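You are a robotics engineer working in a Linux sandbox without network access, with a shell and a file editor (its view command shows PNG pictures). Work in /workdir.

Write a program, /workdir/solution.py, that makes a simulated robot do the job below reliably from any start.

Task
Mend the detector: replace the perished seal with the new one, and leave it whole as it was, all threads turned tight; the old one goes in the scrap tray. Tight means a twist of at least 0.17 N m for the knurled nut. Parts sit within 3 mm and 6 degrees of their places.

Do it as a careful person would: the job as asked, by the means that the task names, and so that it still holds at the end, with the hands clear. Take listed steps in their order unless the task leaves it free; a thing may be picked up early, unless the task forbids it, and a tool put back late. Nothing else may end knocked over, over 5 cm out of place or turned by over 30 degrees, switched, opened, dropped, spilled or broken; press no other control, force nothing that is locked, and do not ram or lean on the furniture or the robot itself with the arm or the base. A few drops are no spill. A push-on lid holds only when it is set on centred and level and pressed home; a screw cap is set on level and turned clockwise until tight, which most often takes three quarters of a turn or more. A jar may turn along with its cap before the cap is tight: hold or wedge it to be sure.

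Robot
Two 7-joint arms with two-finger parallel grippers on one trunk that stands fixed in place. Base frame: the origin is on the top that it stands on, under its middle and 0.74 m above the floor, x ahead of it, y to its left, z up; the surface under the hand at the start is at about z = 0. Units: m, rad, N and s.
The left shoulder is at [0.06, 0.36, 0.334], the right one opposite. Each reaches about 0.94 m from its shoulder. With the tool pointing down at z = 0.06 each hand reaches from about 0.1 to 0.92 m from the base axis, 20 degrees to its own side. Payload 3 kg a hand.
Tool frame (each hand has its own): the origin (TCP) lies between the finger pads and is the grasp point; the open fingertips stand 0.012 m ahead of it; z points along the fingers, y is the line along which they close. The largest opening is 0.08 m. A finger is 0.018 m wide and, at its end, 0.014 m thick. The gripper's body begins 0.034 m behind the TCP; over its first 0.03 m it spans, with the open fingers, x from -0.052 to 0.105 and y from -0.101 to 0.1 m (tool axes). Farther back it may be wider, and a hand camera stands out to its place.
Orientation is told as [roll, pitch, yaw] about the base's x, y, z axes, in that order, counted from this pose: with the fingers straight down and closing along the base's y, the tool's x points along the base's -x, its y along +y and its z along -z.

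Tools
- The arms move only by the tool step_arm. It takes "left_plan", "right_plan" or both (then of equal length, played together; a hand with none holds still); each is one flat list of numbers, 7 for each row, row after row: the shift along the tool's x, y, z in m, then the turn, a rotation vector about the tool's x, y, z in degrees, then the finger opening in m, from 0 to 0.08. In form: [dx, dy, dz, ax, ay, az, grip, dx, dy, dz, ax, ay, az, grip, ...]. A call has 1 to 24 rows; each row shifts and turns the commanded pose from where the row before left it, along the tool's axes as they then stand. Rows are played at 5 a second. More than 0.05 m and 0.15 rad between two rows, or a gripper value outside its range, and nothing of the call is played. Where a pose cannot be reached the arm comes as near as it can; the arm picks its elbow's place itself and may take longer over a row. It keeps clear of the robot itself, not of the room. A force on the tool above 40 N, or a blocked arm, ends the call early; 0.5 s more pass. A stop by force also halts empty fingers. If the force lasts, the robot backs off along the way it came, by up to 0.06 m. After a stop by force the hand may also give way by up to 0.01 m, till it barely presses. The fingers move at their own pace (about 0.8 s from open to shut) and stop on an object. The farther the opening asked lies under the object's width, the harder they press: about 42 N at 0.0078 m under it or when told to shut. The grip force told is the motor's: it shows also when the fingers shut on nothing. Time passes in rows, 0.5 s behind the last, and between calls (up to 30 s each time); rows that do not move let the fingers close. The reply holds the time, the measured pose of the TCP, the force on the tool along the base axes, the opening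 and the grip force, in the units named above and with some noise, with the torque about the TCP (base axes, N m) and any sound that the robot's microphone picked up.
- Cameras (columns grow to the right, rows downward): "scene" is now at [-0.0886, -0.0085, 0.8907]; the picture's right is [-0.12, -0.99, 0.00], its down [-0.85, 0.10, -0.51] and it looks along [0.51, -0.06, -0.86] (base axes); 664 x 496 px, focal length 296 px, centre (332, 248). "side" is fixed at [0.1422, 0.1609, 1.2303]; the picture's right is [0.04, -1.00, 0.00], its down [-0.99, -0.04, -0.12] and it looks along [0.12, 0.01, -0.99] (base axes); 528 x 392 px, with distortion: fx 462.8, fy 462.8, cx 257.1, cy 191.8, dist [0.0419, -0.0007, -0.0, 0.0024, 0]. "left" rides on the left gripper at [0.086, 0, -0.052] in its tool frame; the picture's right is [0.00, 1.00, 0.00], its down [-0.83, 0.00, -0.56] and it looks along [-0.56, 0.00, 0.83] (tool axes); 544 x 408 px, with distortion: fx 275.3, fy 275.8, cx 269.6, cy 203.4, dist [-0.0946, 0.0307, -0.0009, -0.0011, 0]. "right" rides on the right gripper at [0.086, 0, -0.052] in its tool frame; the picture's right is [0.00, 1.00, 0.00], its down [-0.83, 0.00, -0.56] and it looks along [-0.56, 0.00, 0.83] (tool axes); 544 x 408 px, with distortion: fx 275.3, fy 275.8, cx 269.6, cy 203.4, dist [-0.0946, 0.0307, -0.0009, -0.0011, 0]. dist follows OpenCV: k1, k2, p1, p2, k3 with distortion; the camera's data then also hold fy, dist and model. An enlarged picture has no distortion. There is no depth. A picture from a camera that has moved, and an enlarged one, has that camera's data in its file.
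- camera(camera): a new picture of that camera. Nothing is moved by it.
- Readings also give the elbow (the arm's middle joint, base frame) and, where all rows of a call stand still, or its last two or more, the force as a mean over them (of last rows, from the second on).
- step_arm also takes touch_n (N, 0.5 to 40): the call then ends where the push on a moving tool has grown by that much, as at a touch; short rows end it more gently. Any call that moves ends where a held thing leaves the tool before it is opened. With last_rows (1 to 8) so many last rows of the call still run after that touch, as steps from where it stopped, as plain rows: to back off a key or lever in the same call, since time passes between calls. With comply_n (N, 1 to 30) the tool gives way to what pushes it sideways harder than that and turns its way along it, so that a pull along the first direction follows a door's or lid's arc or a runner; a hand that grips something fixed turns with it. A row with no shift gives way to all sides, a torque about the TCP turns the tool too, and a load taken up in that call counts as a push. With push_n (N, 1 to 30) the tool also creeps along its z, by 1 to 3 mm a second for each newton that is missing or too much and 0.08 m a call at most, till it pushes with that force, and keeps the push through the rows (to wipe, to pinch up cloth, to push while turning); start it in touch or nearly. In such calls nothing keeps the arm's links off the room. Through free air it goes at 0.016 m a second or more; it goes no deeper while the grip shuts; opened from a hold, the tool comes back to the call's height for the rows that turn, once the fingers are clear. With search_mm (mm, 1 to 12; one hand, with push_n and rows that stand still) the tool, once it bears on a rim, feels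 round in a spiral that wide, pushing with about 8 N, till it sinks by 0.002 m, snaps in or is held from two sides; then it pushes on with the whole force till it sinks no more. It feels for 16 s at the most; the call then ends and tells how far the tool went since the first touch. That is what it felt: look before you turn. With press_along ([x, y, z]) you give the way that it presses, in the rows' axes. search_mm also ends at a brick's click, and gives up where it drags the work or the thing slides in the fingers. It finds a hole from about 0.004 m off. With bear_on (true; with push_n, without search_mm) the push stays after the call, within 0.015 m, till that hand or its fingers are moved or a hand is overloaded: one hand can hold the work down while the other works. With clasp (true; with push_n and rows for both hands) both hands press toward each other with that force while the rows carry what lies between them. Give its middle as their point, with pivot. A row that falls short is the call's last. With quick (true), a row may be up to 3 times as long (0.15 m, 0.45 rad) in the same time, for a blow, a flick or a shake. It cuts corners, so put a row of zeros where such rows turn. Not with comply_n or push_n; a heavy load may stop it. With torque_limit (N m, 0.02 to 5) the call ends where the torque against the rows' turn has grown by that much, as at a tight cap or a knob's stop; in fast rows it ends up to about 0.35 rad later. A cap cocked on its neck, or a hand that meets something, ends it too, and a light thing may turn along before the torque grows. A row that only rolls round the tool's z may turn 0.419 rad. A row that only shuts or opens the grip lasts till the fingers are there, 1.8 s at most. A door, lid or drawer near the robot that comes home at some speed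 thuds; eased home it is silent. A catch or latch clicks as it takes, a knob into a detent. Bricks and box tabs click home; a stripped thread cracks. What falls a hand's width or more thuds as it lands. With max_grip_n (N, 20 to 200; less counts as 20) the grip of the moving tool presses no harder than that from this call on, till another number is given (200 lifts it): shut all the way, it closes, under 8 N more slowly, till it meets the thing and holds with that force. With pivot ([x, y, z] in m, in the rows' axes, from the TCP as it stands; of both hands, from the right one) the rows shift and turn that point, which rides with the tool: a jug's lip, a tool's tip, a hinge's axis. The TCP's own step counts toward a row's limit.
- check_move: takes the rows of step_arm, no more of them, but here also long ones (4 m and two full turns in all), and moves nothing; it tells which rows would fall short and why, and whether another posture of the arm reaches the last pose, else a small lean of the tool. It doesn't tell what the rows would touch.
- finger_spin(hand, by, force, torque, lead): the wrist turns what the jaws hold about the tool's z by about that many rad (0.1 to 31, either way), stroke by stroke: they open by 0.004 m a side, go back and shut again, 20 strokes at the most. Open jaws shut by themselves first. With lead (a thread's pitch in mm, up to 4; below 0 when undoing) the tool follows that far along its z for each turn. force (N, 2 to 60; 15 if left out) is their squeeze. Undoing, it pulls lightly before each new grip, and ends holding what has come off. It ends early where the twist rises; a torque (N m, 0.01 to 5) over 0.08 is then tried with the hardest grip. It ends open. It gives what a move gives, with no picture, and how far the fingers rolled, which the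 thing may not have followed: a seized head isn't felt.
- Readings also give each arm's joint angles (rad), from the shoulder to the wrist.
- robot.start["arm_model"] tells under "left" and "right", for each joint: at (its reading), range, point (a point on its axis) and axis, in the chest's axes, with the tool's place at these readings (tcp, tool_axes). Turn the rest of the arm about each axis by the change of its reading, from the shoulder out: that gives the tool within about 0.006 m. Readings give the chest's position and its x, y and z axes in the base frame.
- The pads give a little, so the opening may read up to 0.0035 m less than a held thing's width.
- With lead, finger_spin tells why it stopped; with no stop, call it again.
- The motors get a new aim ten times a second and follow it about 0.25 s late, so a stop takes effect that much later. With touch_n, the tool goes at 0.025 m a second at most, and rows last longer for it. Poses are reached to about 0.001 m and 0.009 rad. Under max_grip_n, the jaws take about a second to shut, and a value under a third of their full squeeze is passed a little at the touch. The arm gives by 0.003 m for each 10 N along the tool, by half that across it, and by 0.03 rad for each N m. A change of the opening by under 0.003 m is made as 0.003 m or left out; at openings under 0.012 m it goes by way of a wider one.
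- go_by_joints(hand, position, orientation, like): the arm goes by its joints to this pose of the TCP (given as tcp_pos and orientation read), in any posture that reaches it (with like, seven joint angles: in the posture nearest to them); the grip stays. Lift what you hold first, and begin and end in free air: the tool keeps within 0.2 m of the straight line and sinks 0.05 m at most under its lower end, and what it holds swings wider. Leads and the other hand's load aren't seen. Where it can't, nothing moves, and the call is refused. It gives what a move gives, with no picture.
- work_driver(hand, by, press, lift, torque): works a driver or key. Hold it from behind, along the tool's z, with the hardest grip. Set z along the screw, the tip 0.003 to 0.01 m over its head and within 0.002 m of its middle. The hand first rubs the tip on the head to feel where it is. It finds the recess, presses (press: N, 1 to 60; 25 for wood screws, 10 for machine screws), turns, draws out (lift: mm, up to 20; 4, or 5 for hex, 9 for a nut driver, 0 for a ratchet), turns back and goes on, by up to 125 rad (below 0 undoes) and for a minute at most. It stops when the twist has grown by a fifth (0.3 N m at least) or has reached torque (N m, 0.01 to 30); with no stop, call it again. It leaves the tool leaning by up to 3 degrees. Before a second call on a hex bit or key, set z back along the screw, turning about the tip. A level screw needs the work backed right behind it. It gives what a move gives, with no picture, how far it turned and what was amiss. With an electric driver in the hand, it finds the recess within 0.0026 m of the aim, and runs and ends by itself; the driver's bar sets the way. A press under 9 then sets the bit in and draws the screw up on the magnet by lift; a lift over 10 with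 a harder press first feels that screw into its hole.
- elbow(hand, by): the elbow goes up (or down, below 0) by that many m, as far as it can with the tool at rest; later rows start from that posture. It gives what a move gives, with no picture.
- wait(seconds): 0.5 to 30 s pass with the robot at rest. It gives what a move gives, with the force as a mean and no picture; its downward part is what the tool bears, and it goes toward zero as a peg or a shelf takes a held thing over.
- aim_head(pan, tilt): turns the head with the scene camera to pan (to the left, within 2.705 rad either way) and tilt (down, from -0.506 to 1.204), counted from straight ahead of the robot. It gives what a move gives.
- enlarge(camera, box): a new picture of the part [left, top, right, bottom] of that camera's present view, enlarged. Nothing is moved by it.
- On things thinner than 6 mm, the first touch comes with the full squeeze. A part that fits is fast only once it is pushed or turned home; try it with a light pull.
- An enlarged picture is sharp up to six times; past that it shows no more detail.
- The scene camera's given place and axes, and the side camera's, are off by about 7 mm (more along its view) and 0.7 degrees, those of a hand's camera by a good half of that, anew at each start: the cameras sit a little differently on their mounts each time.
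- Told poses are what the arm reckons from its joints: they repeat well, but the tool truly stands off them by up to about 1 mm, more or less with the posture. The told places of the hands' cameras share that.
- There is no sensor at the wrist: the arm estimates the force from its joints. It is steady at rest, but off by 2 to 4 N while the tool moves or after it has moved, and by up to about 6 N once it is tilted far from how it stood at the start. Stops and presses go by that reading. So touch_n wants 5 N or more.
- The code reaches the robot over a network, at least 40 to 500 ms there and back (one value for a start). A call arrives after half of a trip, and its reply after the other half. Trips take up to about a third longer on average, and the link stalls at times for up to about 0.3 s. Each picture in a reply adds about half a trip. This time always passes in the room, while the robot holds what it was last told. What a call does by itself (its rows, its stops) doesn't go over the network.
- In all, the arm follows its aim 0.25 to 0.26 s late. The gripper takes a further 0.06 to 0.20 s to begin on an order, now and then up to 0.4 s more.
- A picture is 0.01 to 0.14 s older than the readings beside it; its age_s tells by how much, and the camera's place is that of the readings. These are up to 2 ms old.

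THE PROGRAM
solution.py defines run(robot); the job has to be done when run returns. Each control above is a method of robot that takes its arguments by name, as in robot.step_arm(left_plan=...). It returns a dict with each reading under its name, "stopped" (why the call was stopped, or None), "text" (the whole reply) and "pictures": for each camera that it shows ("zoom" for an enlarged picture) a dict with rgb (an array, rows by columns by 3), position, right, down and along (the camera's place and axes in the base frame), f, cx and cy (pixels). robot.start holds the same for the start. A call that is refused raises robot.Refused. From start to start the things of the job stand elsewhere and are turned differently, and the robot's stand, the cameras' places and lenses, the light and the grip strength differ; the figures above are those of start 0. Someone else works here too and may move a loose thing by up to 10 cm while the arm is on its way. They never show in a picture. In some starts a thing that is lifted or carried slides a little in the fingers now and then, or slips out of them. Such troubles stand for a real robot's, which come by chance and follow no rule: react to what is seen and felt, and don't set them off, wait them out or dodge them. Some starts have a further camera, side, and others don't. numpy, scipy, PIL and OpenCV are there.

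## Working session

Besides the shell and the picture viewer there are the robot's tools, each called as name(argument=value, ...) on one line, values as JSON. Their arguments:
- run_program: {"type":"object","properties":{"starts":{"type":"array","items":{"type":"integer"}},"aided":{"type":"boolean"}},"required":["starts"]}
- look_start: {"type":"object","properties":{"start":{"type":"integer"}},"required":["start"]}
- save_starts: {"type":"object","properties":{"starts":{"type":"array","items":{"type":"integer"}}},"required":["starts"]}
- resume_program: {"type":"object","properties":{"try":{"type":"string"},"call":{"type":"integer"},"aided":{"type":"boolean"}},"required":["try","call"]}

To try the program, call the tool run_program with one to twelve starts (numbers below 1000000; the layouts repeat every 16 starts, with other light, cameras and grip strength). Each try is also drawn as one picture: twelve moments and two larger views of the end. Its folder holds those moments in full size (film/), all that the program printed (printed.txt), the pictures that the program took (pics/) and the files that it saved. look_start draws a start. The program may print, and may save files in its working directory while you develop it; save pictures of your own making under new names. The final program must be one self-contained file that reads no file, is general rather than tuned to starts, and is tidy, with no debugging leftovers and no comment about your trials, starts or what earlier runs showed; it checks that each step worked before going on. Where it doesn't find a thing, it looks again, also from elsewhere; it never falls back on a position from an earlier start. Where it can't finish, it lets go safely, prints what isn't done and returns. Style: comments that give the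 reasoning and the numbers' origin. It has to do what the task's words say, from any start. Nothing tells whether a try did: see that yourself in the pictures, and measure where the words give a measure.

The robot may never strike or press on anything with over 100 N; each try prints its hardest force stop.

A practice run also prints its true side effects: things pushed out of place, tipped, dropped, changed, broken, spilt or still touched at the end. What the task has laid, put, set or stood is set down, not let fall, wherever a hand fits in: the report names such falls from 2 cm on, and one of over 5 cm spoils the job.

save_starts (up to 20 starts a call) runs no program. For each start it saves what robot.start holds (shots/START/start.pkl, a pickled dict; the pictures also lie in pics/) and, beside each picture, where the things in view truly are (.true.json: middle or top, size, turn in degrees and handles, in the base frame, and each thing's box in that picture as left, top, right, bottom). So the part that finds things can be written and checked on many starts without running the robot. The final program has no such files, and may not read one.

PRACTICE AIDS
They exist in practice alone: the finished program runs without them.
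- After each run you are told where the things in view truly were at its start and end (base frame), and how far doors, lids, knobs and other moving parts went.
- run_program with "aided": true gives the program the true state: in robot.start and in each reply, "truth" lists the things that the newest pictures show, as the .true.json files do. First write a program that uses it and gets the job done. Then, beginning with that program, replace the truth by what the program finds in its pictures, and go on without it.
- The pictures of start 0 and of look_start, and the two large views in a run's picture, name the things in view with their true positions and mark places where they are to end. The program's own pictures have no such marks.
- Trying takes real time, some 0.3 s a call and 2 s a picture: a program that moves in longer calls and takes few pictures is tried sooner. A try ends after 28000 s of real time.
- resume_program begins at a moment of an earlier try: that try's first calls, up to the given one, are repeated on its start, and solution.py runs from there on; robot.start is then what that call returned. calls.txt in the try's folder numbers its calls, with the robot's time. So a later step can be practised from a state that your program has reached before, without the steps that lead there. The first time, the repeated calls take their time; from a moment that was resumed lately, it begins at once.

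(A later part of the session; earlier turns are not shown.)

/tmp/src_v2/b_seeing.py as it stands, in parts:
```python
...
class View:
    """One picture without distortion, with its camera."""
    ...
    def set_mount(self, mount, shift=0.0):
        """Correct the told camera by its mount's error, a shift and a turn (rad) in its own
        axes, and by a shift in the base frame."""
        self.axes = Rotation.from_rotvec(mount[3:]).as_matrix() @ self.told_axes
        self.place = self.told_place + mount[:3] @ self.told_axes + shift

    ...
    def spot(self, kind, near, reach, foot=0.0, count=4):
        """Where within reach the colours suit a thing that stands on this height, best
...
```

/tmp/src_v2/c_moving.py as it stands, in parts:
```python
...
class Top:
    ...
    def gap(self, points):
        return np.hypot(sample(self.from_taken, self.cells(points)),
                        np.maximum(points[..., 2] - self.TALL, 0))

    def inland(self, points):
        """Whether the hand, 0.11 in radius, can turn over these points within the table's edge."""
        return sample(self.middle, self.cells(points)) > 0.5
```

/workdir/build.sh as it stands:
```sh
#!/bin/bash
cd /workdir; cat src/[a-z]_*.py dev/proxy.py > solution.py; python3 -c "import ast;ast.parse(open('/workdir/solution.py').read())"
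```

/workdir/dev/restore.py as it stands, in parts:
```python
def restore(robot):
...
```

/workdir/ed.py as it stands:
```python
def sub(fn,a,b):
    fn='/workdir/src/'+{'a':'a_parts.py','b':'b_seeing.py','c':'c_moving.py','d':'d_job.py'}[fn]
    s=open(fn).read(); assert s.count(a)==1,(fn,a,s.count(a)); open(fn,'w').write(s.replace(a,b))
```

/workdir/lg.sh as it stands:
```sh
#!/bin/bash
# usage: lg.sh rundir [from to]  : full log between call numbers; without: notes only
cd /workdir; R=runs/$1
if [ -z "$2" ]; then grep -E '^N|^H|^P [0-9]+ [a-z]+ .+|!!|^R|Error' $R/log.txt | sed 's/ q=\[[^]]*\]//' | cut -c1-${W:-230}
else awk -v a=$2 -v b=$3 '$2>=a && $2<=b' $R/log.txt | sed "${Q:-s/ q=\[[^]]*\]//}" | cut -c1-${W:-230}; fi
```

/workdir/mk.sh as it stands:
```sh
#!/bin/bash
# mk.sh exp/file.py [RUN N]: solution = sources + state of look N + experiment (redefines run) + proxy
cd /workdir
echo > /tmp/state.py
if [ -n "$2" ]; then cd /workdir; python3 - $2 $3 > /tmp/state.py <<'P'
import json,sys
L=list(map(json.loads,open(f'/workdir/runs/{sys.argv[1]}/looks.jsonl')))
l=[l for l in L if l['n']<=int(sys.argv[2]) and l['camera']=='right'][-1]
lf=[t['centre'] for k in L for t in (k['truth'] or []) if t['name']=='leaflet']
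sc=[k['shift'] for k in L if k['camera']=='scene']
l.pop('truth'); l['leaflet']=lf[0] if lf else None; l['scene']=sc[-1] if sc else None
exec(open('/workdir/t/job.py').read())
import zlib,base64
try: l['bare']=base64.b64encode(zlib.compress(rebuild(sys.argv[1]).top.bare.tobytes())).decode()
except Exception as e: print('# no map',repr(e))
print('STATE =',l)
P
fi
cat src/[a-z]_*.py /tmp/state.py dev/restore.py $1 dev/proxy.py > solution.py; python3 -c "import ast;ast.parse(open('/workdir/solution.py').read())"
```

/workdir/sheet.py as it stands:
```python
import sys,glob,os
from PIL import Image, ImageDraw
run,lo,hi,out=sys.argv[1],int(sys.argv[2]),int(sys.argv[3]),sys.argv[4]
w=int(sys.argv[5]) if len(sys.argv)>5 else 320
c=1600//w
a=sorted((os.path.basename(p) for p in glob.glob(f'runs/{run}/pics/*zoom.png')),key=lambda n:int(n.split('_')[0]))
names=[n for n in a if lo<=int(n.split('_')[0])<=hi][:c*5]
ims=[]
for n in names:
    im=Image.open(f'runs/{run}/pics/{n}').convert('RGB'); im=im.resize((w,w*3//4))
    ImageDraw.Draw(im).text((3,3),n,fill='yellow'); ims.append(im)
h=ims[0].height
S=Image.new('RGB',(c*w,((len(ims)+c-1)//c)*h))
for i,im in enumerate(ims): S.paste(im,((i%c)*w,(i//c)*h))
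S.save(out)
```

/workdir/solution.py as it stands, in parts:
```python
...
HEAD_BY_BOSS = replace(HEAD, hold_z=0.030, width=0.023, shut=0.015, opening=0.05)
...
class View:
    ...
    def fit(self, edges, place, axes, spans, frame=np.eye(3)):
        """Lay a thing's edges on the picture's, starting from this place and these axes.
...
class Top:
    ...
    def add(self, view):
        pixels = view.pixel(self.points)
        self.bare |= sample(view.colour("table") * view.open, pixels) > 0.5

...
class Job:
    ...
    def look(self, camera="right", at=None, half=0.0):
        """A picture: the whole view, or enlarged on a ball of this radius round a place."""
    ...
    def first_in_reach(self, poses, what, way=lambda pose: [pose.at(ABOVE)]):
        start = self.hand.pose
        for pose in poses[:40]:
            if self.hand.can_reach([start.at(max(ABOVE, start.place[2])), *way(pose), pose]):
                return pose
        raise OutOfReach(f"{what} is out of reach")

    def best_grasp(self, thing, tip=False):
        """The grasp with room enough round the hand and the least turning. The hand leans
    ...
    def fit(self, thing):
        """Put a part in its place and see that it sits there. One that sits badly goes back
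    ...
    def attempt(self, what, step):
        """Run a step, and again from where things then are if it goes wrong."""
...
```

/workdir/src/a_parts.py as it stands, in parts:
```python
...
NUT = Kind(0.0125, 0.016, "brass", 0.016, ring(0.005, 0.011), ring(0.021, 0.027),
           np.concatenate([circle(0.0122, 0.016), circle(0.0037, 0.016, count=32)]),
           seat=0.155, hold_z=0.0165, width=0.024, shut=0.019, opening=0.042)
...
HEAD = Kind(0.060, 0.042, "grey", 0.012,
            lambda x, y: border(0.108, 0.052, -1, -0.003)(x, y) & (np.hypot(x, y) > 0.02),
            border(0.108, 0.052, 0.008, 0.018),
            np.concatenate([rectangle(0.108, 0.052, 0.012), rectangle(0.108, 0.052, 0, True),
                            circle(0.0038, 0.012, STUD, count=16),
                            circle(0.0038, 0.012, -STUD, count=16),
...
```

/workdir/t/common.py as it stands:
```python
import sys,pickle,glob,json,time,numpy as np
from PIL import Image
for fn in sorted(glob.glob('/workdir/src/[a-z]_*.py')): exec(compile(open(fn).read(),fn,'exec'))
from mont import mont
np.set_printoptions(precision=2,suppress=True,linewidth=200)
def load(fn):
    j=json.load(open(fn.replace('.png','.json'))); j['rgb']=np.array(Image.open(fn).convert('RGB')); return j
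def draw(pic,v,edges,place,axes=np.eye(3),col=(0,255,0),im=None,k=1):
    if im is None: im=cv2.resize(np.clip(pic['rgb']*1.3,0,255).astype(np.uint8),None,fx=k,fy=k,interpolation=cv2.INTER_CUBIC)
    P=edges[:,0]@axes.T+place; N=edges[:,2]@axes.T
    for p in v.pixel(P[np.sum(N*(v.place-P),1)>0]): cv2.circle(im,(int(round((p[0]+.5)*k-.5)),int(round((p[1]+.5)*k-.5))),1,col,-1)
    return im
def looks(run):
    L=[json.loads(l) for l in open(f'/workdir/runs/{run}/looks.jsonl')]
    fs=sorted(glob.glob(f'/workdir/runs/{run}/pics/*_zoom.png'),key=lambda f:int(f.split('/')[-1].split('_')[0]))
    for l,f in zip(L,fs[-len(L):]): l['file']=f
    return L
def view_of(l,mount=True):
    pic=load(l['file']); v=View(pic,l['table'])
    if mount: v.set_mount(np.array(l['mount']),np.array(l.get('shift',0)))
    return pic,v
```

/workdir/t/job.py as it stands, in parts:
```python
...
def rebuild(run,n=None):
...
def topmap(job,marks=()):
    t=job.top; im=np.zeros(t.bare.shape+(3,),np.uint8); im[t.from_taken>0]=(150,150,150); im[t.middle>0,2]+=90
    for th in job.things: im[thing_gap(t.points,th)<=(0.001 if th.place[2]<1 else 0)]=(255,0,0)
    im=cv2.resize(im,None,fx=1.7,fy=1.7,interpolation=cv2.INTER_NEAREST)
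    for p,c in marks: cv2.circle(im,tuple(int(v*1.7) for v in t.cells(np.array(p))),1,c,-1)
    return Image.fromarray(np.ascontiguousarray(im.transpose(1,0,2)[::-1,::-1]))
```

View /tmp/s.png

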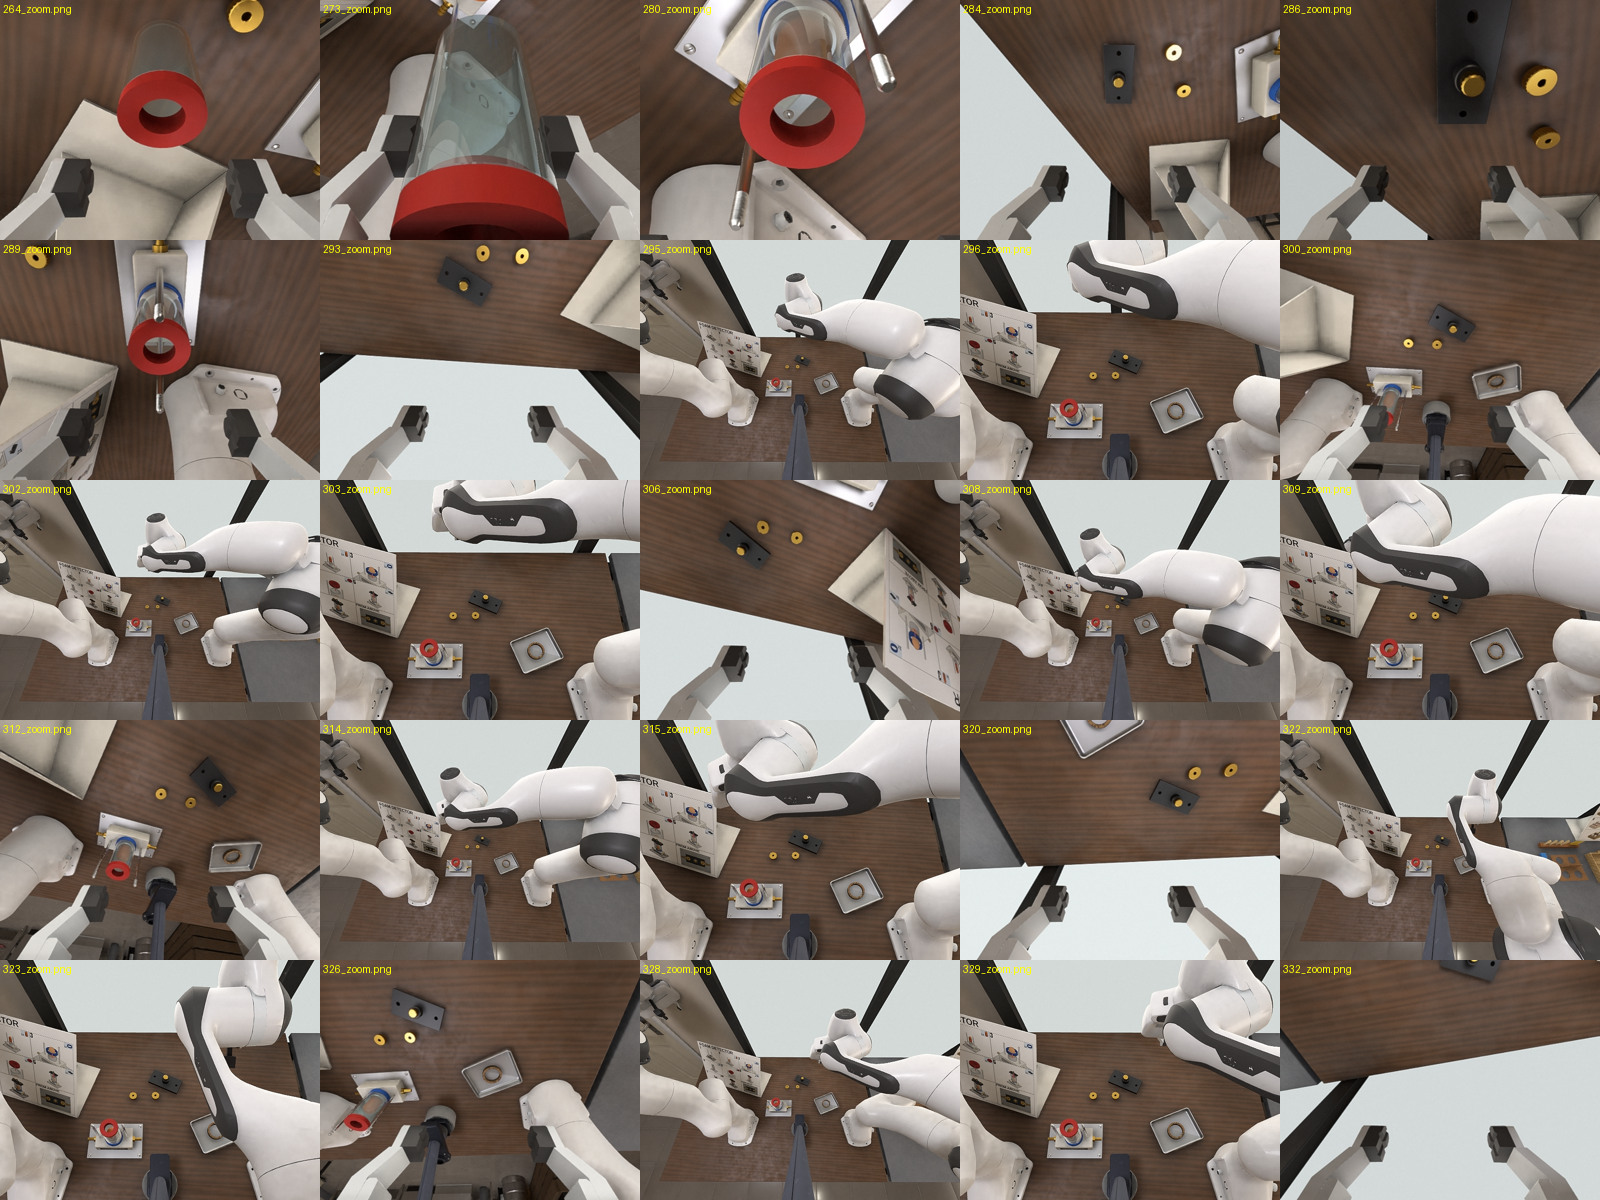

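```bash
cd /workdir; ./build.sh; cat src/b_seeing.py | sed -n 1,170p
```

```text
# ---------------------------------------------------------------------------- seeing

def sample(image, pixels):
    """The image's values at an array of (column, row), zero outside it."""
    flat = pixels.reshape(-1, 2).astype(np.float32)
    padded = np.pad(flat, ((0, -len(flat) % 1024), (0, 0))).reshape(-1, 1024, 2)  # remap's limit
    values = cv2.remap(image, padded, None, cv2.INTER_LINEAR)
    return values.reshape(-1, *image.shape[2:])[:len(flat)].reshape(
        pixels.shape[:-1] + image.shape[2:])


class View:
    """One picture without distortion, with its camera."""

    def __init__(self, picture, table=None):
        self.told_axes = Rotation.from_matrix(
            np.array([picture[k] for k in ("right", "down", "along")], float)).as_matrix()
        self.told_place = np.array(picture["position"], float)
        self.focal, self.middle = picture["f"], np.array([picture["cx"], picture["cy"]])
        self.set_mount(np.zeros(6))
        rgb = cv2.GaussianBlur(np.asarray(picture["rgb"], np.float32), (0, 0), 0.8)
        # Ratios of the channels do not change with shade. Edges are judged on a flatter
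        # logarithm, since the grain would rule in the dark.
        logs = np.log(rgb + 2)
        self.warm, self.gold = logs[..., 0] - logs[..., 1], logs[..., 1] - logs[..., 2]
        self.light = logs[..., 1]
        self.tones = np.log(rgb + 15)
        self.open = np.ones(rgb.shape[:2], np.float32)      # 0 where the fingers are
        self.table = table                                  # the bare top's warm, gold, light

    def set_mount(self, mount, shift=0.0):
        """Correct the told camera by its mount's error, a shift and a turn (rad) in its own
        axes, and by a shift in the base frame."""
        self.axes = Rotation.from_rotvec(mount[3:]).as_matrix() @ self.told_axes
        self.place = self.told_place + mount[:3] @ self.told_axes + shift

    def pixel(self, points):
        local = (points - self.place) @ self.axes.T
        return self.middle + self.focal * local[..., :2] / np.maximum(local[..., 2:], 1e-3)

    def hide(self, corners):
        hull = cv2.convexHull(np.clip(self.pixel(corners), -4000, 4000).astype(np.int32))
        cv2.fillConvexPoly(self.open, hull, 0.0)

    def learn_table(self):
        """Most of what lies in front of the robot is bare top, so the median is its colour."""
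        pixels = self.pixel(grid((0.33, 0), 0.3, 0.01, 0))
        seen = pixels[sample(self.open, pixels) > 0.99]
        self.table = [np.median(sample(m, seen)) for m in (self.warm, self.gold, self.light)]

    def colour(self, name):
        """How surely each pixel has this colour. The bounds leave room for a camera's cast
        (about 0.1 in warm and gold) and for brass that glare has washed out."""
        warm, gold = self.warm - self.table[0], self.gold - self.table[1]
        blue = ramp(-self.warm - self.gold, 0.3, 0.7)
        not_orange = ramp(self.warm, 0.72, 0.58)
        return {
            "blue": lambda: blue,
            "red": lambda: ramp(self.warm - self.gold, 0.4, 0.7),
            "brass": lambda: ramp(self.gold - self.warm, 0.15, 0.4) * not_orange,
            "tan": lambda: ramp(gold, 0.04, 0.12) * ramp(gold, 0.6, 0.45) * not_orange,
            "grey": lambda: ramp(-warm - gold, 0.1, 0.26) * (1 - blue),
            "table": lambda: (ramp(np.hypot(warm, 0.7 * gold), 0.22, 0.14)
                              * ramp(self.light - self.table[2], 0.85, 0.7)),
        }[name]().astype(np.float32)

    def share(self, name, points):
        """The share of these points that has this colour; up to half may be out of view."""
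        pixels = self.pixel(points)
        seen = sample(self.open, pixels)
        return float((sample(self.colour(name), pixels) * seen).mean() / max(seen.mean(), 0.5))

    def spot(self, kind, near, reach, foot=0.0, count=4):
        """Where within reach the colours suit a thing that stands on this height, best
        first: the picture is redrawn from above at the height of the thing's top face."""
        cell = min(0.004, kind.radius / 8)
        points = grid(near, reach + kind.radius + 0.03, cell, foot + kind.face_z)
        pixels = self.pixel(points)
        seen = (sample(self.open, pixels) > 0.99).astype(np.float32)
        painted = sample(self.colour(kind.colour), pixels) * seen
        stamp = grid((0, 0), kind.radius + 0.022, cell, 0)
        yaws = [0] if kind.round else np.arange(0, 180, 7.5)
        scores = []
        for yaw in yaws:
            x, y = stamp @ heading(yaw), stamp @ heading(yaw + 90)
            means = []
            for region in (kind.face(x, y), kind.around(x, y)):
                kernel = (region / region.sum()).astype(np.float32)
                means.append(cv2.filter2D(painted, -1, kernel)
                             / np.maximum(cv2.filter2D(seen, -1, kernel), 0.75))
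            scores.append(means[0] - means[1])
        best, which = np.max(scores, axis=0), np.argmax(scores, axis=0)
        found = []
        while len(found) < count and best.max() > 0.35:
            at = np.unravel_index(best.argmax(), best.shape)
            if apart(points[at], near) < reach:
                found.append(Thing("", kind, at_height(points[at], foot), yaws[which[at]], best[at]))
            best[np.linalg.norm(points - points[at], axis=-1) < kind.radius * 1.2] = 0
        return found

    def contrast(self, pixels, across, step):
        """How much the tones change over two steps across an edge."""
        change = sample(self.tones, pixels + step * across) - sample(self.tones, pixels - step * across)
        return np.linalg.norm(change, axis=-1)

    def fit(self, edges, place, axes, spans, frame=np.eye(3)):
        """Lay a thing's edges on the picture's, starting from this place and these axes.

        spans tells how far it may lie off along and about the frame's axes (0: not at all).
        Gives the six offsets found and the share of the edges that the picture bears out.
        """
        spans = np.array(spans, float)
        free = np.flatnonzero(spans)

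        def posed(offsets, points):
            turn = frame @ Rotation.from_rotvec(offsets[..., 3:], degrees=True).as_matrix() @ frame.T
            return (points @ np.swapaxes(turn @ axes, -1, -2)
                    + (place + offsets[..., :3] @ frame.T)[..., None, :])

        def visible(offsets):
            points, ahead, out = (posed(offsets, edges[:, 0] + e)
                                  for e in (0, 1e-4 * edges[:, 1], edges[:, 2]))
            pixels = self.pixel(points)
            across = (self.pixel(ahead) - pixels) @ [[0, 1], [-1, 0]]
            across /= np.linalg.norm(across, axis=1, keepdims=True) + 1e-12
            keep = ((np.sum((out - points) * (self.place - points), axis=1) > 0)
                    & (sample(self.open, pixels) > 0.99))
            return edges[keep, 0], pixels[keep], across[keep]

        offsets = np.zeros(6)
        points, pixels, across = visible(offsets)
        if len(points) < 24:
            return offsets, 0.0
        # First try the whole range, in steps that move the edges by 2.5 pixels.
        rates = [np.abs(np.sum((self.pixel(posed(np.eye(6)[i] * spans[i] / 100, points)) - pixels)
                               * across, axis=1)).mean() * 100 for i in free]
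        steps = [np.linspace(-1, 1, 1 + 2 * int(np.clip(r / 2.0, 1, 14))) for r in rates]
        trials = np.zeros((np.prod([len(s) for s in steps]), 6))
        trials[:, free] = np.stack(np.meshgrid(*steps), axis=-1).reshape(-1, len(free)) * spans[free]
        strength = self.contrast(self.pixel(posed(trials, points[::2])), across[::2], 2.5)
        offsets = trials[np.mean(strength / (strength + 0.3), axis=1).argmax()]
        # Then draw each edge point to the nearest strong edge, over an ever shorter way.
        for way in (5.0, 3.0, 2.0):
            points, pixels, across = visible(offsets)
            if len(points) < 24:
                return offsets, 0.0
            slides = np.linspace(-1.5, 1.5, 31) * way
            strength = self.contrast(pixels[:, None] + slides[:, None] * across[:, None],
                                     across[:, None], 1.0)
            best = (strength * np.exp(-0.5 * (slides / way) ** 2)).argmax(axis=1)
            weight = ramp(strength[np.arange(len(best)), best], 0.06, 0.2)

            def misses(values):
                offsets[free] = values * spans[free]
                moved = np.sum((self.pixel(posed(offsets, points)) - pixels) * across, axis=1)
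                return np.r_[(moved - slides[best]) * weight, 0.3 * values]

            miss = misses(least_squares(misses, offsets[free] / spans[free], loss="cauchy").x)
        return offsets, float(np.mean(weight * (abs(miss[:len(weight)]) < 1.5 * weight + 1e-9)))

    def refine(self, thing, span=0.008, turn=8.0):
        """The thing as its edges place it, taken to stand level on the same height."""
        offsets, score = self.fit(thing.kind.edges, thing.place, turned(yaw=thing.yaw),
                                  [span, span, 0, 0, 0, 0 if thing.kind.round else turn])
        return Thing(thing.name, thing.kind, thing.place + offsets[:3], thing.yaw + offsets[5], score)

    def refine_loose(self, seen):
        """A loose thing as its edges place it, lying the way that suits them best."""
        if seen.kind is NUT:
```

run_program(starts=[105], aided=true)

```text
start 105: the program ran to its end; ended at 811 s after 393 calls; force stops 0; side effects: none; picture: runs/107_start105/film.png
truly, at the start (base frame, m): seal middle [0.167, -0.024, 0.006], turned -51.0 degrees; sight tube middle [0.135, 0.14, 0.094], turned -90.0 degrees; vent head middle [0.135, 0.14, 0.164], turned -90.0 degrees; knurled nut middle [0.135, 0.181, 0.163], turned -90.0 degrees; knurled nut middle [0.135, 0.099, 0.163], turned -90.0 degrees; perished seal middle [0.135, 0.14, 0.048], turned -90.0 degrees; scrap tray top [0.166, -0.179, 0.004], turned -68.0 degrees; leaflet middle [0.364, 0.443, 0.133], turned -107.0 degrees
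truly, at the end (base frame, m): seal middle [0.135, 0.14, 0.048], turned -37.0 degrees; sight tube middle [0.136, 0.14, 0.094], turned -72.0 degrees; vent head middle [0.135, 0.139, 0.164], turned -90.0 degrees; knurled nut middle [0.135, 0.181, 0.163], turned 144.0 degrees; knurled nut middle [0.135, 0.099, 0.163], turned 42.0 degrees; perished seal middle [0.165, -0.176, 0.01], turned -22.0 degrees; scrap tray top [0.166, -0.179, 0.004], turned -68.0 degrees; door lever middle [0.622, 1.011, 0.281], turned to -0.0 degrees (shut 0.0, open 40.0); leaflet middle [0.364, 0.443, 0.133], turned -107.0 degrees; scrap tray middle [0.166, -0.179, 0.011], turned -68.0 degrees
truly, parts that move: door lever turns from 0 (shut) to 40 (open) degrees: -0 at the start, -0 to -0 on the way, -0 at the end
Done: the new seal is in, the perished one in the scrap tray, and both nuts are tight.
```

```bash
cd /workdir; cat runs/106_start105/pics/286_zoom.json; ./lg.sh 107_start105 | grep -E "park|calib|felt|close vent|moved" | cut -c1-200; cat t/job.py | head -50; python3 sheet.py 106_start105 137 264 /tmp/s.png 320
```

```text
{"position": [0.3472, -0.0606, 0.1382], "right": [-0.9047, 0.426, -0.0002], "down": [0.3515, 0.7466, 0.5649], "along": [0.2409, 0.511, -0.8252], "f": 255.3, "cx": 268.4, "cy": 203.4, "age_s": 0.03}N 22 t=24.0 calib [ 0.5496 -0.6596 -6.8995 -3.1023  6.016   2.493 ] [0.1335 0.1406 0.    ] 90.12 0.3978
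N 45 t=66.8 felt [134.5258 139.7247   0.    ] 81.95 89.9
N 72 t=160.0 park knurled nut [0.2845 0.0897 0.0165] 138.5
N 108 t=268.5 park knurled nut [0.2845 0.0147 0.0165] 134.1
N 127 t=296.8 park vent head [0.3845 0.0147 0.013 ] 64.11
N 134 t=308.7 close vent head [0.3845 0.0147 0.    ] (([0.3855 0.0155 0.    ] 64.45 0.9777 ))
N 147 t=326.9 park sight tube [0.3345 0.1397 0.061 ] 46.22
N 245 t=478.0 close vent head [0.3855 0.0155 0.    ] (([0.3861 0.0164 0.    ] 64.46 0.9622 ))
exec(open('/workdir/t/common.py').read())
def note(*a): pass
class FakeRobot:
    class Refused(Exception): pass
    def __init__(s): s.start={'right_tcp_pos':[.3,0,.3],'right_joint angles':[0]*7,'right_orientation':[0,0,1.],'right_grip_width':.08}
    def check_move(s,**k): return {'text':''}
def rebuild(run,n=None):
    L=looks(run); job=Job(FakeRobot())
    k=[i for i,l in enumerate(L) if l['things']][0]; last=L[k] if n is None else [l for l in L if l['n']<=n][-1]
    th=last['things']; job.set_detector(np.array(th[0][1]),th[0][2])
    job.things=[job.detector,job.head,job.tube,job.old_seal,*job.nuts,job.new_seal,job.tray]
    first=[l for l in L if len(l['things'])==8][0]
    for t,(nm,p,y) in zip(job.things,first['things']): t.place,t.yaw=np.array(p),y
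    R=[l for l in L[:k] if l['camera']=='right']; S=[l for l in L[:k] if l['camera']=='scene']
    sh=[l['shift'] for l in L if l['camera']=='scene'][-1]
    for l in (S[-1],R[0],R[-1]):
        pic=load(l['file']); v=View(pic,l['table'])
        if l['camera']=='right':
            v.set_mount(np.array(L[k]['mount'])); pose=Pose(np.array(l['place']),*l['angles'])
            for piece in finger_points(l['width'],1)+finger_points(l['width'],-1): v.hide(piece@pose.axes.T+pose.place)
        else:
            v.set_mount(np.zeros(6),job.detector.place-v.refine(v.spot(DETECTOR,job.detector.place,.05)[0]).place)
        job.top.add(v)
    job.top.measure(job.things)
    for t,(nm,p,y) in zip(job.things,th): t.place,t.yaw=np.array(p),y
    return job
def topmap(job,marks=()):
    t=job.top; im=np.zeros(t.bare.shape+(3,),np.uint8); im[t.from_taken>0]=(150,150,150); im[t.middle>0,2]+=90
    for th in job.things: im[thing_gap(t.points,th)<=(0.001 if th.place[2]<1 else 0)]=(255,0,0)
    im=cv2.resize(im,None,fx=1.7,fy=1.7,interpolation=cv2.INTER_NEAREST)
    for p,c in marks: cv2.circle(im,tuple(int(v*1.7) for v in t.cells(np.array(p))),1,c,-1)
    return Image.fromarray(np.ascontiguousarray(im.transpose(1,0,2)[::-1,::-1]))
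```

View /tmp/s.png

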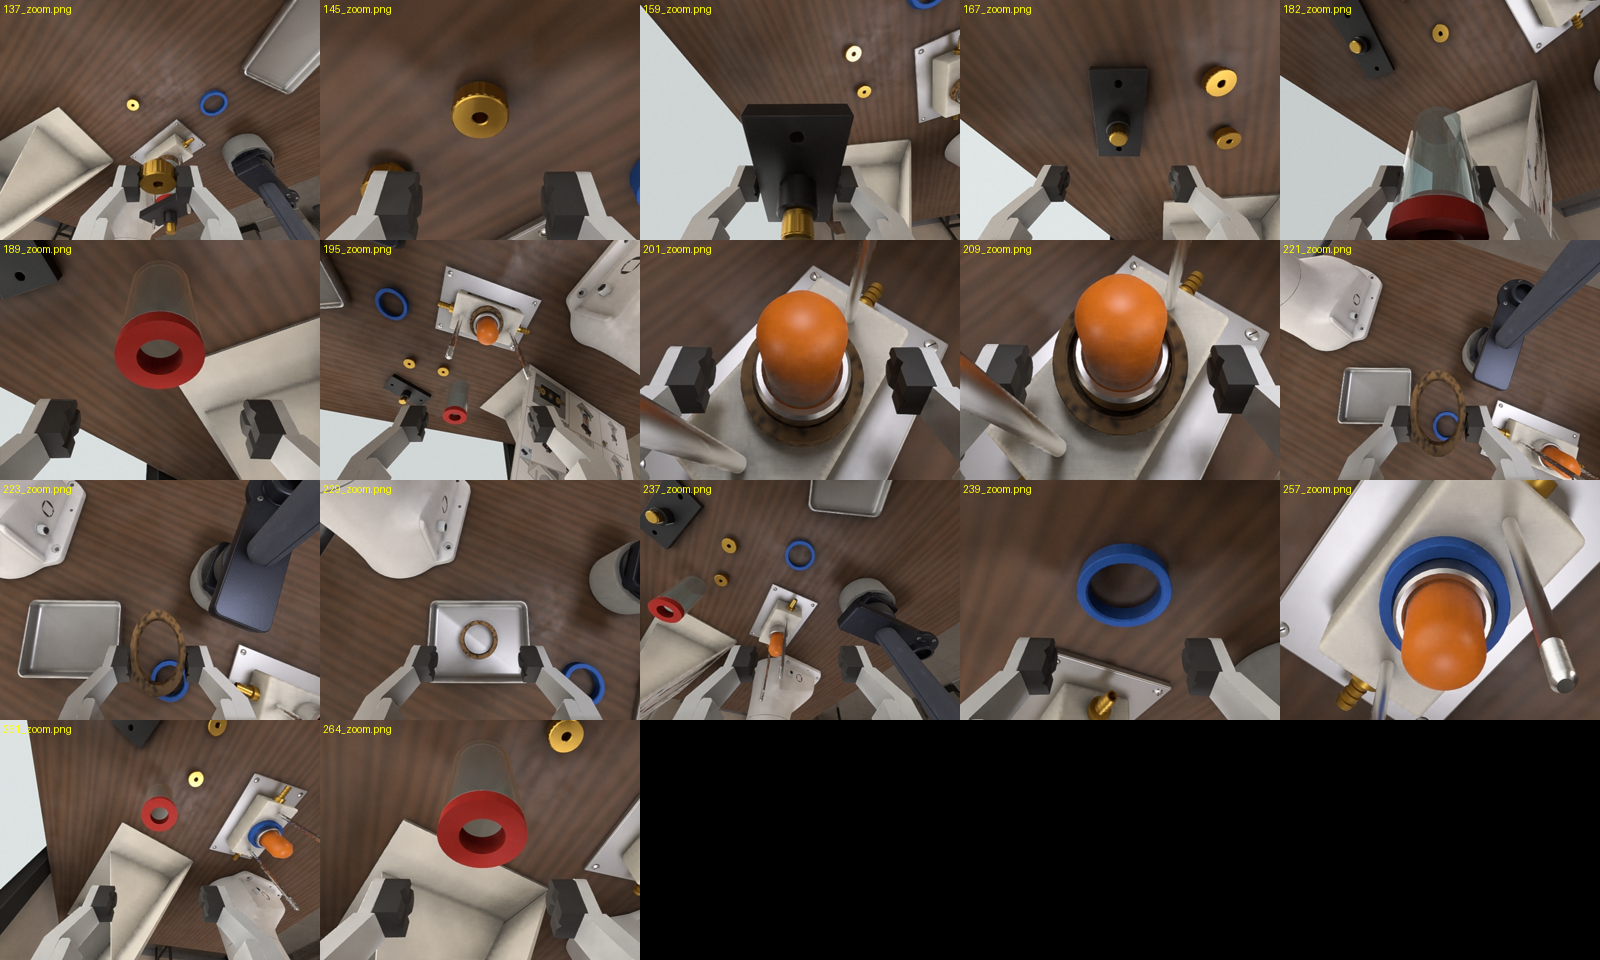

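```bash
cd /workdir; cat > /tmp/a.py <<'P'
exec(open('/workdir/t/job.py').read())
job=rebuild('107_start105')
for y in (-0.1,-0.04,0.1):
    xs=np.arange(0.3,0.7,0.005); pts=np.stack([xs,0*xs+y,0*xs],-1)
    print(y,'inland to',xs[job.top.inland(pts)].max(),'bare to',xs[job.top.gap(pts)>0].max())
topmap(job).save('/tmp/m.png')
import json
for n in (284,286,293,296,300):
    pic=load(f'/workdir/runs/106_start105/pics/{n}_zoom.png')
    L=looks('107_start105'); l=[l for l in L if l['camera']==('scene' if n==296 else 'right')][-1]
    v=View(pic,l['table']); v.set_mount(np.array(l['mount']),np.array(l['shift']))
    print(n,[(c.place.round(3),c.yaw,round(float(c.score),2)) for c in v.spot(HEAD,np.array([.385,.015,0]),.13)],[(c.place.round(3),round(float(c.score),2)) for c in v.spot(NUT,np.array([.3,.05,0]),.1)])
for n in (332,339): print(open(f'/workdir/runs/106_start105/pics/{n}_zoom.json').read())
P
python3 /tmp/a.py; cat runs/086_start89/calls.txt | awk '{printf "%s:%s:%s ", $1,$2,substr($4,1,2)}' | cut -c1-6000
```

```text
-0.1 inland to 0.4550000000000001 bare to 0.5600000000000003
-0.04 inland to 0.4550000000000001 bare to 0.5600000000000003
0.1 inland to 0.4550000000000001 bare to 0.5600000000000003
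284 [(array([0.39, 0.02, 0.  ]), np.float64(60.0), 0.98)] [(array([0.28, 0.09, 0.  ]), 1.0), (array([0.39, 0.02, 0.  ]), 0.83)]
286 [(array([ 0.34, -0.01,  0.  ]), np.float64(60.0), 0.91), (array([ 0.32, -0.08,  0.  ]), np.float64(67.5), 0.38)] [(array([0.29, 0.01, 0.  ]), 1.0), (array([ 0.34, -0.01,  0.  ]), 0.99), (array([0.28, 0.09, 0.  ]), 0.99), (array([0.29, 0.07, 0.  ]), 0.46)]
293 [(array([ 0.34, -0.02,  0.  ]), np.float64(67.5), 0.99), (array([ 0.3 , -0.08,  0.  ]), np.float64(52.5), 0.36)] [(array([0.28, 0.09, 0.  ]), 1.0), (array([0.28, 0.02, 0.  ]), 1.0), (array([ 0.34, -0.02,  0.  ]), 0.74)]
296 [(array([ 0.36, -0.01,  0.  ]), np.float64(60.0), 0.97), (array([ 0.33, -0.08,  0.  ]), np.float64(75.0), 0.39)] [(array([0.29, 0.02, 0.  ]), 1.0), (array([0.3 , 0.09, 0.  ]), 1.0), (array([ 0.37, -0.02,  0.  ]), 0.77)]
300 [(array([ 0.34, -0.02,  0.  ]), np.float64(67.5), 0.98), (array([0.38, 0.04, 0.  ]), np.float64(60.0), 0.4)] [(array([0.29, 0.09, 0.  ]), 1.0), (array([0.29, 0.02, 0.  ]), 1.0), (array([ 0.33, -0.02,  0.  ]), 0.81)]
{"position": [0.3641, -0.082, 0.3618], "right": [0.194, 0.981, -0.0037], "down": [0.8114, -0.1583, 0.5626], "along": [0.5513, -0.1122, -0.8267], "f": 255.3, "cx": 268.4, "cy": 203.4, "age_s": 0.03}
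{"position": [0.5345, -0.1156, 0.362], "right": [-0.1961, -0.9806, -0.0006], "down": [-0.8104, 0.1618, 0.5631], "along": [-0.5521, 0.1109, -0.8264], "f": 255.3, "cx": 268.4, "cy": 203.4, "age_s": 0.015}
1:1.2:ai 2:1.4:en 3:1.7:en 4:6.0:go 5:7.2:ai 6:7.3:en 7:7.6:en 8:10.3:st 9:11.8:st 10:12.0:en 11:12.4:en 12:13.8:st 13:14.0:en 14:16.2:st 15:16.4:en 16:19.1:st 17:19.2:en 18:21.6:st 19:21.8:en 20:23.2:st 21:23.4:en 22:23.6:en 23:29.1:st 24:30.6:st 25:31.7:st 26:33.4:st 27:35.3:st 28:36.6:st 29:38.7:st 30:41.8:st 31:42.9:st 32:44.5:st 33:46.5:st 34:47.9:st 35:49.2:st 36:50.3:st 37:52.0:st 38:53.9:st 39:55.3:st 40:56.8:st 41:59.9:st 42:61.0:st 43:62.5:st 44:64.5:st 45:65.8:st 46:66.0:ch 47:66.3:ch 48:67.8:st 49:68.9:st 50:69.8:st 51:71.6:st 52:73.7:st 53:74.9:st 54:78.3:st 55:85.2:st 56:92.1:st 57:98.8:st 58:105.9:st 59:112.6:st 60:119.7:st 61:126.5:st 62:133.5:st 63:140.2:st 64:143.8:st 65:144.7:st 66:148.3:st 67:150.5:st 68:152.6:st 69:154.5:st 70:155.2:ch 71:156.2:st 72:158.1:st 73:158.3:en 74:160.4:st 75:162.5:st 76:165.0:st 77:166.3:st 78:167.6:st 79:168.5:st 80:168.7:en 81:169.2:ch 82:170.7:st 83:172.8:st 84:173.9:st 85:175.7:st 86:177.8:st 87:178.9:st 88:182.3:st 89:189.4:st 90:196.1:st 91:203.2:st 92:210.3:st 93:217.3:st 94:224.2:st 95:231.3:st 96:238.0:st 97:244.9:st 98:248.7:st 99:249.6:st 100:253.1:st 101:255.4:st 102:257.3:st 103:259.3:st 104:260.0:ch 105:260.9:st 106:263.3:st 107:263.5:en 108:265.6:st 109:267.8:st 110:270.4:st 111:271.6:st 112:273.0:st 113:273.9:st 114:274.1:en 115:274.6:ch 116:276.1:st 117:278.0:st 118:278.9:st 119:279.8:st 120:282.5:st 121:284.2:st 122:286.4:st 123:287.1:ch 124:288.0:st 125:290.7:st 126:290.9:en 127:293.1:st 128:295.3:st 129:297.3:st 130:298.8:st 131:300.1:st 132:301.4:st 133:302.9:st 134:303.9:st 135:304.1:en 136:304.4:ch 137:305.8:st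 138:308.1:st 139:309.0:st 140:310.0:st 141:310.9:st 142:313.6:st 143:315.3:st 144:317.6:st 145:318.3:ch 146:319.9:st 147:322.2:st 148:323.3:st 149:323.5:en 150:325.5:st 151:327.6:st 152:330.4:st 153:331.8:st 154:333.3:st 155:334.2:st 156:334.4:en 157:334.8:ch 158:335.1:ch 159:336.4:st 160:338.7:st 161:338.9:en 162:339.4:ch 163:340.9:st 164:345.4:st 165:346.5:st 166:352.0:st 167:352.9:st 168:353.2:en 169:356.0:st 170:357.3:st 171:359.2:st 172:360.2:st 173:361.1:st 174:362.6:st 175:362.8:en 176:365.4:st 177:366.7:st 178:368.4:st 179:369.9:st 180:372.2:st 181:375.5:st 182:378.2:st 183:378.4:ch 184:378.6:ch 185:382.0:st 186:382.2:en 187:383.8:st 188:384.0:en 189:385.7:st 190:387.8:st 191:390.7:st 192:392.0:st 193:393.8:st 194:393.9:en 195:395.4:st 196:399.1:st 197:399.4:ch 198:400.3:st 199:402.0:st 200:402.9:st 201:403.1:en 202:405.4:st 203:405.6:en 204:406.0:ch 205:407.4:st 206:408.5:st 207:410.1:st 208:411.4:st 209:413.7:st 210:415.9:st 211:417.8:st 212:418.9:st 213:420.0:st 214:423.3:st 215:427.4:st 216:429.5:st 217:431.3:st 218:433.0:st 219:434.2:st 220:435.3:st 221:437.6:st 222:438.5:st 223:438.7:en 224:439.1:ch 225:440.0:st 226:442.1:st 227:442.4:en 228:444.2:st 229:444.4:en 230:444.8:ch 231:446.3:st 232:447.5:st 233:450.2:st 234:452.0:st 235:454.3:st 236:455.8:st 237:458.0:st 238:458.2:en 239:460.2:st 240:463.1:st 241:465.9:st 242:467.2:st 243:468.7:st 244:469.0:en 245:469.3:ch 246:470.2:st 247:472.9:st 248:473.2:en 249:475.3:st 250:475.4:en 251:475.9:ch 252:476.8:st 253:478.1:st 254:480.8:st 255:482.6:st 256:484.9:st 257:486.7:st 258:489.4:st 259:489.6:en 260:490.8:st 261:492.5:st 262:495.1:st 263:496.2:st 264:497.5:st 265:497.6:en 266:498.0:ch 267:499.0:st 268:501.1:st 269:501.3:en 270:503.5:st 271:503.7:en 272:504.1:ch 273:505.4:st 274:506.5:st 275:507.4:st 276:508.9:st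 277:510.6:st 278:512.9:st 279:514.7:st 280:517.0:st 281:517.9:st 282:518.2:en 283:519.4:st 284:520.5:st 285:522.8:st 286:524.9:st 287:526.5:st 288:530.0:st 289:537.3:st 290:544.0:st 291:551.1:st 292:557.9:st 293:565.0:st 294:571.9:st 295:578.7:st 296:585.4:st 297:589.1:st 298:590.2:st 299:590.4:en 300:590.8:ch 301:591.7:st 302:593.6:st 303:593.8:en 304:596.0:st 305:596.2:en 306:596.6:ch 307:598.0:st 308:599.1:st 309:600.6:st 310:601.8:st 311:604.1:st 312:605.8:st 313:607.5:st 314:607.7:en 315:608.9:st 316:610.0:st 317:612.2:st 318:614.2:st 319:615.3:st 320:618.8:st 321:625.9:st 322:633.2:st 323:640.2:st 324:647.1:st 325:654.0:st 326:660.7:st 327:667.8:st 328:674.5:st 329:678.2:st 330:679.5:st 331:679.7:en 332:682.1:st 333:683.2:st 334:684.9:st 335:687.0:st 336:692.5:st 337:693.6:st 338:697.1:st 339:703.4:st 340:705.8:st 341:707.9:st 342:709.2:st 343:710.5:st 344:711.7:st 345:713.4:st 346:715.5:st 347:721.2:st 348:722.3:st 349:725.9:st 350:731.4:st 351:733.0:st 352:736.5:st 353:742.0:st 354:743.2:st 355:745.3:st 356:746.6:st 357:747.5:st 358:747.7:en 359:749.2:st 360:750.3:st 361:752.0:st 362:754.1:st 363:760.2:st 364:763.3:st 365:765.2:st 366:766.4:st 367:768.0:st 368:769.4:st 369:770.3:st 370:770.5:en 371:771.9:st 372:772.1:en 373:773.7:st 374:774.8:st 375:776.5:st 376:778.7:st 377:784.6:st 378:787.8:st 379:789.5:st 380:790.6:st 381:792.5:st 382:793.6:st 383:795.2:st 384:796.5:st 385:797.4:st 386:797.6:en 387:798.8:st 388:799.1:en 389:800.7:st 
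```

```bash
cd /workdir; python3 - <<'P'
from ed import sub
sub('d','''        return self.first_in_reach([pose for _, pose in sorted(choices, key=lambda c: -c[0])],
                                   f"the {thing.name}")
''','''        try:
            return self.first_in_reach([pose for _, pose in sorted(choices, key=lambda c: -c[0])],
                                       f"the {thing.name}")
        except OutOfReach:
            if kind is not HEAD:
                raise
        thing.kind = HEAD_BY_BOSS       # something stands too near its plate
        return self.best_grasp(thing)
''')
sub('c','''cv2.DIST_L2, 5) * self.CELL > 0.06).astype(np.float32)''','''cv2.DIST_L2, 5) * self.CELL > 0.09).astype(np.float32)''')
sub('c','''        """Whether the hand, 0.11 in radius, can turn over these points within the table's edge."""''',
'''        """Whether these points lie 0.14 inside the table's edge: the hand, 0.11 in radius at the
        palm and wider behind it, can then turn over them."""''')
P
cat > exp/e28.py <<'P'


def run(robot):
    job=restore(robot); job.hold=None
    print(job.attempt('head',lambda: job.fit(job.head)))
    job.look()
P
./mk.sh exp/e28.py 107_start105 245; grep -o "'things': .*" solution.py | cut -c1-700
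cat > /tmp/a.py <<'P'
exec(open('/workdir/t/job.py').read())
import glob,os
seen=set()
for r in sorted(glob.glob('/workdir/runs/*/looks.jsonl'),reverse=True):
    run=r.split('/')[-2]; lay=int(run.split('start')[1])%16
    if lay in seen: continue
    try:
        job=rebuild(run); L=looks(run)
        if len(L)<25: continue
    except Exception as e: continue
    seen.add(lay)
    st=np.array([[0.3,0.1,0],[0.3,-0.15,0],[0.45,-0.1,0],[0.45,0.1,0],[0.25,0.3,0]])
    parks=[l.split('[')[1].split(']')[0].split()[:2] for l in open(f'/workdir/runs/{run}/log.txt') if ' park ' in l and l.startswith('N')]
    pk=np.array([[float(a),float(b),0] for a,b in parks]).reshape(-1,3)
    print(run,lay,job.top.inland(st).astype(int),'parks',job.top.inland(pk).astype(int) if len(pk) else '')
P
timeout 300 python3 /tmp/a.py
```

```text
'things': [['detector', [0.13452582072025246, 0.13972470579793878, 0.0], 89.89676592953487], ['vent head', [0.3855432784541351, 0.015534192141087111, 0.0], 64.44832670815178], ['sight tube', [0.13452582072025246, 0.13972470579793878, 0.054], 129.0873912429745], ['perished seal', [0.16472494689577838, -0.17531275328044935, 0.004], 22.288058230589023], ['knurled nut', [0.28504250382678586, 0.09003437050925789, 0.0], 0.0], ['knurled nut', [0.28461650685326817, 0.014947353762498505, 0.0], 0.0], ['new seal', [0.13452582072025246, 0.13972470579793878, 0.042], 128.91550390443524], ['scrap tray', [0.16591984901917006, -0.1755886217741676, 0.0], 112.23212074249176]], 'leaflet': [0.364, 0.443, 0.133],
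107_start105 9 [1 1 0 0 1] parks [1 1 1 1]
089_start83 3 [1 1 1 1 1] parks [1 1 1 1]
089_start81 1 [1 1 1 1 1] parks [1 1 1 1]
080_start45 13 [1 1 1 1 1] parks 
080_start40 8 [1 1 1 1 1] parks [1 1 1 1]
080_start39 7 [1 1 1 1 1] parks [1 1 1 1 1 1]
080_start36 4 [1 1 1 1 1] parks [1 1 1 1]
080_start34 2 [1 1 1 1 1] parks [1 1 1 1]
080_start32 0 [1 1 1 1 1] parks [1 1 1 1]
080_start26 10 [1 1 1 1 1] parks [1 1 1 1 1]
080_start21 5 [1 1 1 1 1] parks [1 1 1 1 1]
076_start22 6 [1 1 1 1 1] parks [1 1 1 1 1]
064_start63 15 [1 1 1 1 1] parks [1 1 1 1]
064_start62 14 [1 1 1 1 1] parks [1 1 1 1]
064_start60 12 [1 1 1 1 1] parks [1 1 1 1]
062_start59 11 [1 1 1 1 1] parks [1 1 1 1]
```

resume_program(try="106_start105", call=245, aided=true)

```text
start 105: the program ran to its end; ended at 530 s after 38 calls; force stops 0; side effects: none; picture: runs/108_start105/film.png
truly, at the start (base frame, m): seal middle [0.167, -0.024, 0.006], turned -51.0 degrees; sight tube middle [0.135, 0.14, 0.094], turned -90.0 degrees; vent head middle [0.135, 0.14, 0.164], turned -90.0 degrees; knurled nut middle [0.135, 0.181, 0.163], turned -90.0 degrees; knurled nut middle [0.135, 0.099, 0.163], turned -90.0 degrees; perished seal middle [0.135, 0.14, 0.048], turned -90.0 degrees; scrap tray top [0.166, -0.179, 0.004], turned -68.0 degrees; leaflet middle [0.364, 0.443, 0.133], turned -107.0 degrees
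truly, at the end (base frame, m): seal middle [0.135, 0.139, 0.048], turned -38.0 degrees; sight tube middle [0.135, 0.139, 0.094], turned -72.0 degrees; vent head middle [0.135, 0.141, 0.164], turned -90.0 degrees; knurled nut middle [0.286, 0.016, 0.008], turned 93.0 degrees; knurled nut middle [0.285, 0.091, 0.008], turned 101.0 degrees; perished seal middle [0.166, -0.179, 0.01], turned -21.0 degrees; scrap tray top [0.166, -0.179, 0.004], turned -68.0 degrees; door lever middle [0.622, 1.011, 0.281], turned to -0.0 degrees (shut 0.0, open 40.0); scrap tray middle [0.166, -0.179, 0.011], turned -68.0 degrees; leaflet middle [0.364, 0.443, 0.133], turned -107.0 degrees
truly, parts that move: door lever turns from 0 (shut) to 40 (open) degrees: -0 at the start, -0 to -0 on the way, -0 at the end
True
```

```bash
cd /workdir; R=$(ls runs | sort | tail -1); echo $R; ./lg.sh $R | cut -c1-220
```

```text
108_start105
P 1 right seal[135 139 48] tube[135 139 94]y-72 head[342 -18 21]y-115 nut[286 16 8] nut[285 91 8] old[166 -179 10] tray[166 -179 4]y-68 tray[166 -179 11]y-68
P 2 scene float[135 139 73] gasket[135 139 136] lever[622 1011 281]
N 3 t=479.6 STEP head
N 5 t=480.5 close vent head [0.3855 0.0155 0.    ] ()
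N 8 t=485.4 sits vent head [4.4566 5.8026 0.    ] -4.627 0.2934 0.4138
N 15 t=492.4 search vent head (([ 0.3415 -0.0165  0.    ] 0.9871208) ([0.4215 0.3995 0.    ] 0.6315963) ([0.2775 0.2955 0.    ] 0.5796653) ([0.3775 0.2635 0.    ] 0.5647527) ([ 0.358 -0.016  0.   ] 0.9734051) ([ 0.198 -0
N 22 t=506.9 close vent head [ 0.3415 -0.0165  0.    ] (([ 0.3408 -0.0184  0.    ] 65.22 0.9677 ))
P 31 right head[135 141 223]y-90
H 31 vent head [-0.5 0.1 0.3] tilt 0 w 51.5
N 31 t=520.9 depth vent head -1.163 0.7309
N 34 t=526.6 above vent head 0.001563
N 34 t=526.6 seated vent head [0.0003 0.0009 0.0016]
P 37 right head[135 141 164]y-90
N 37 t=529.0 sits vent head [0.6384 1.1341 0.    ] -0.2761 0.807 0.8419
```

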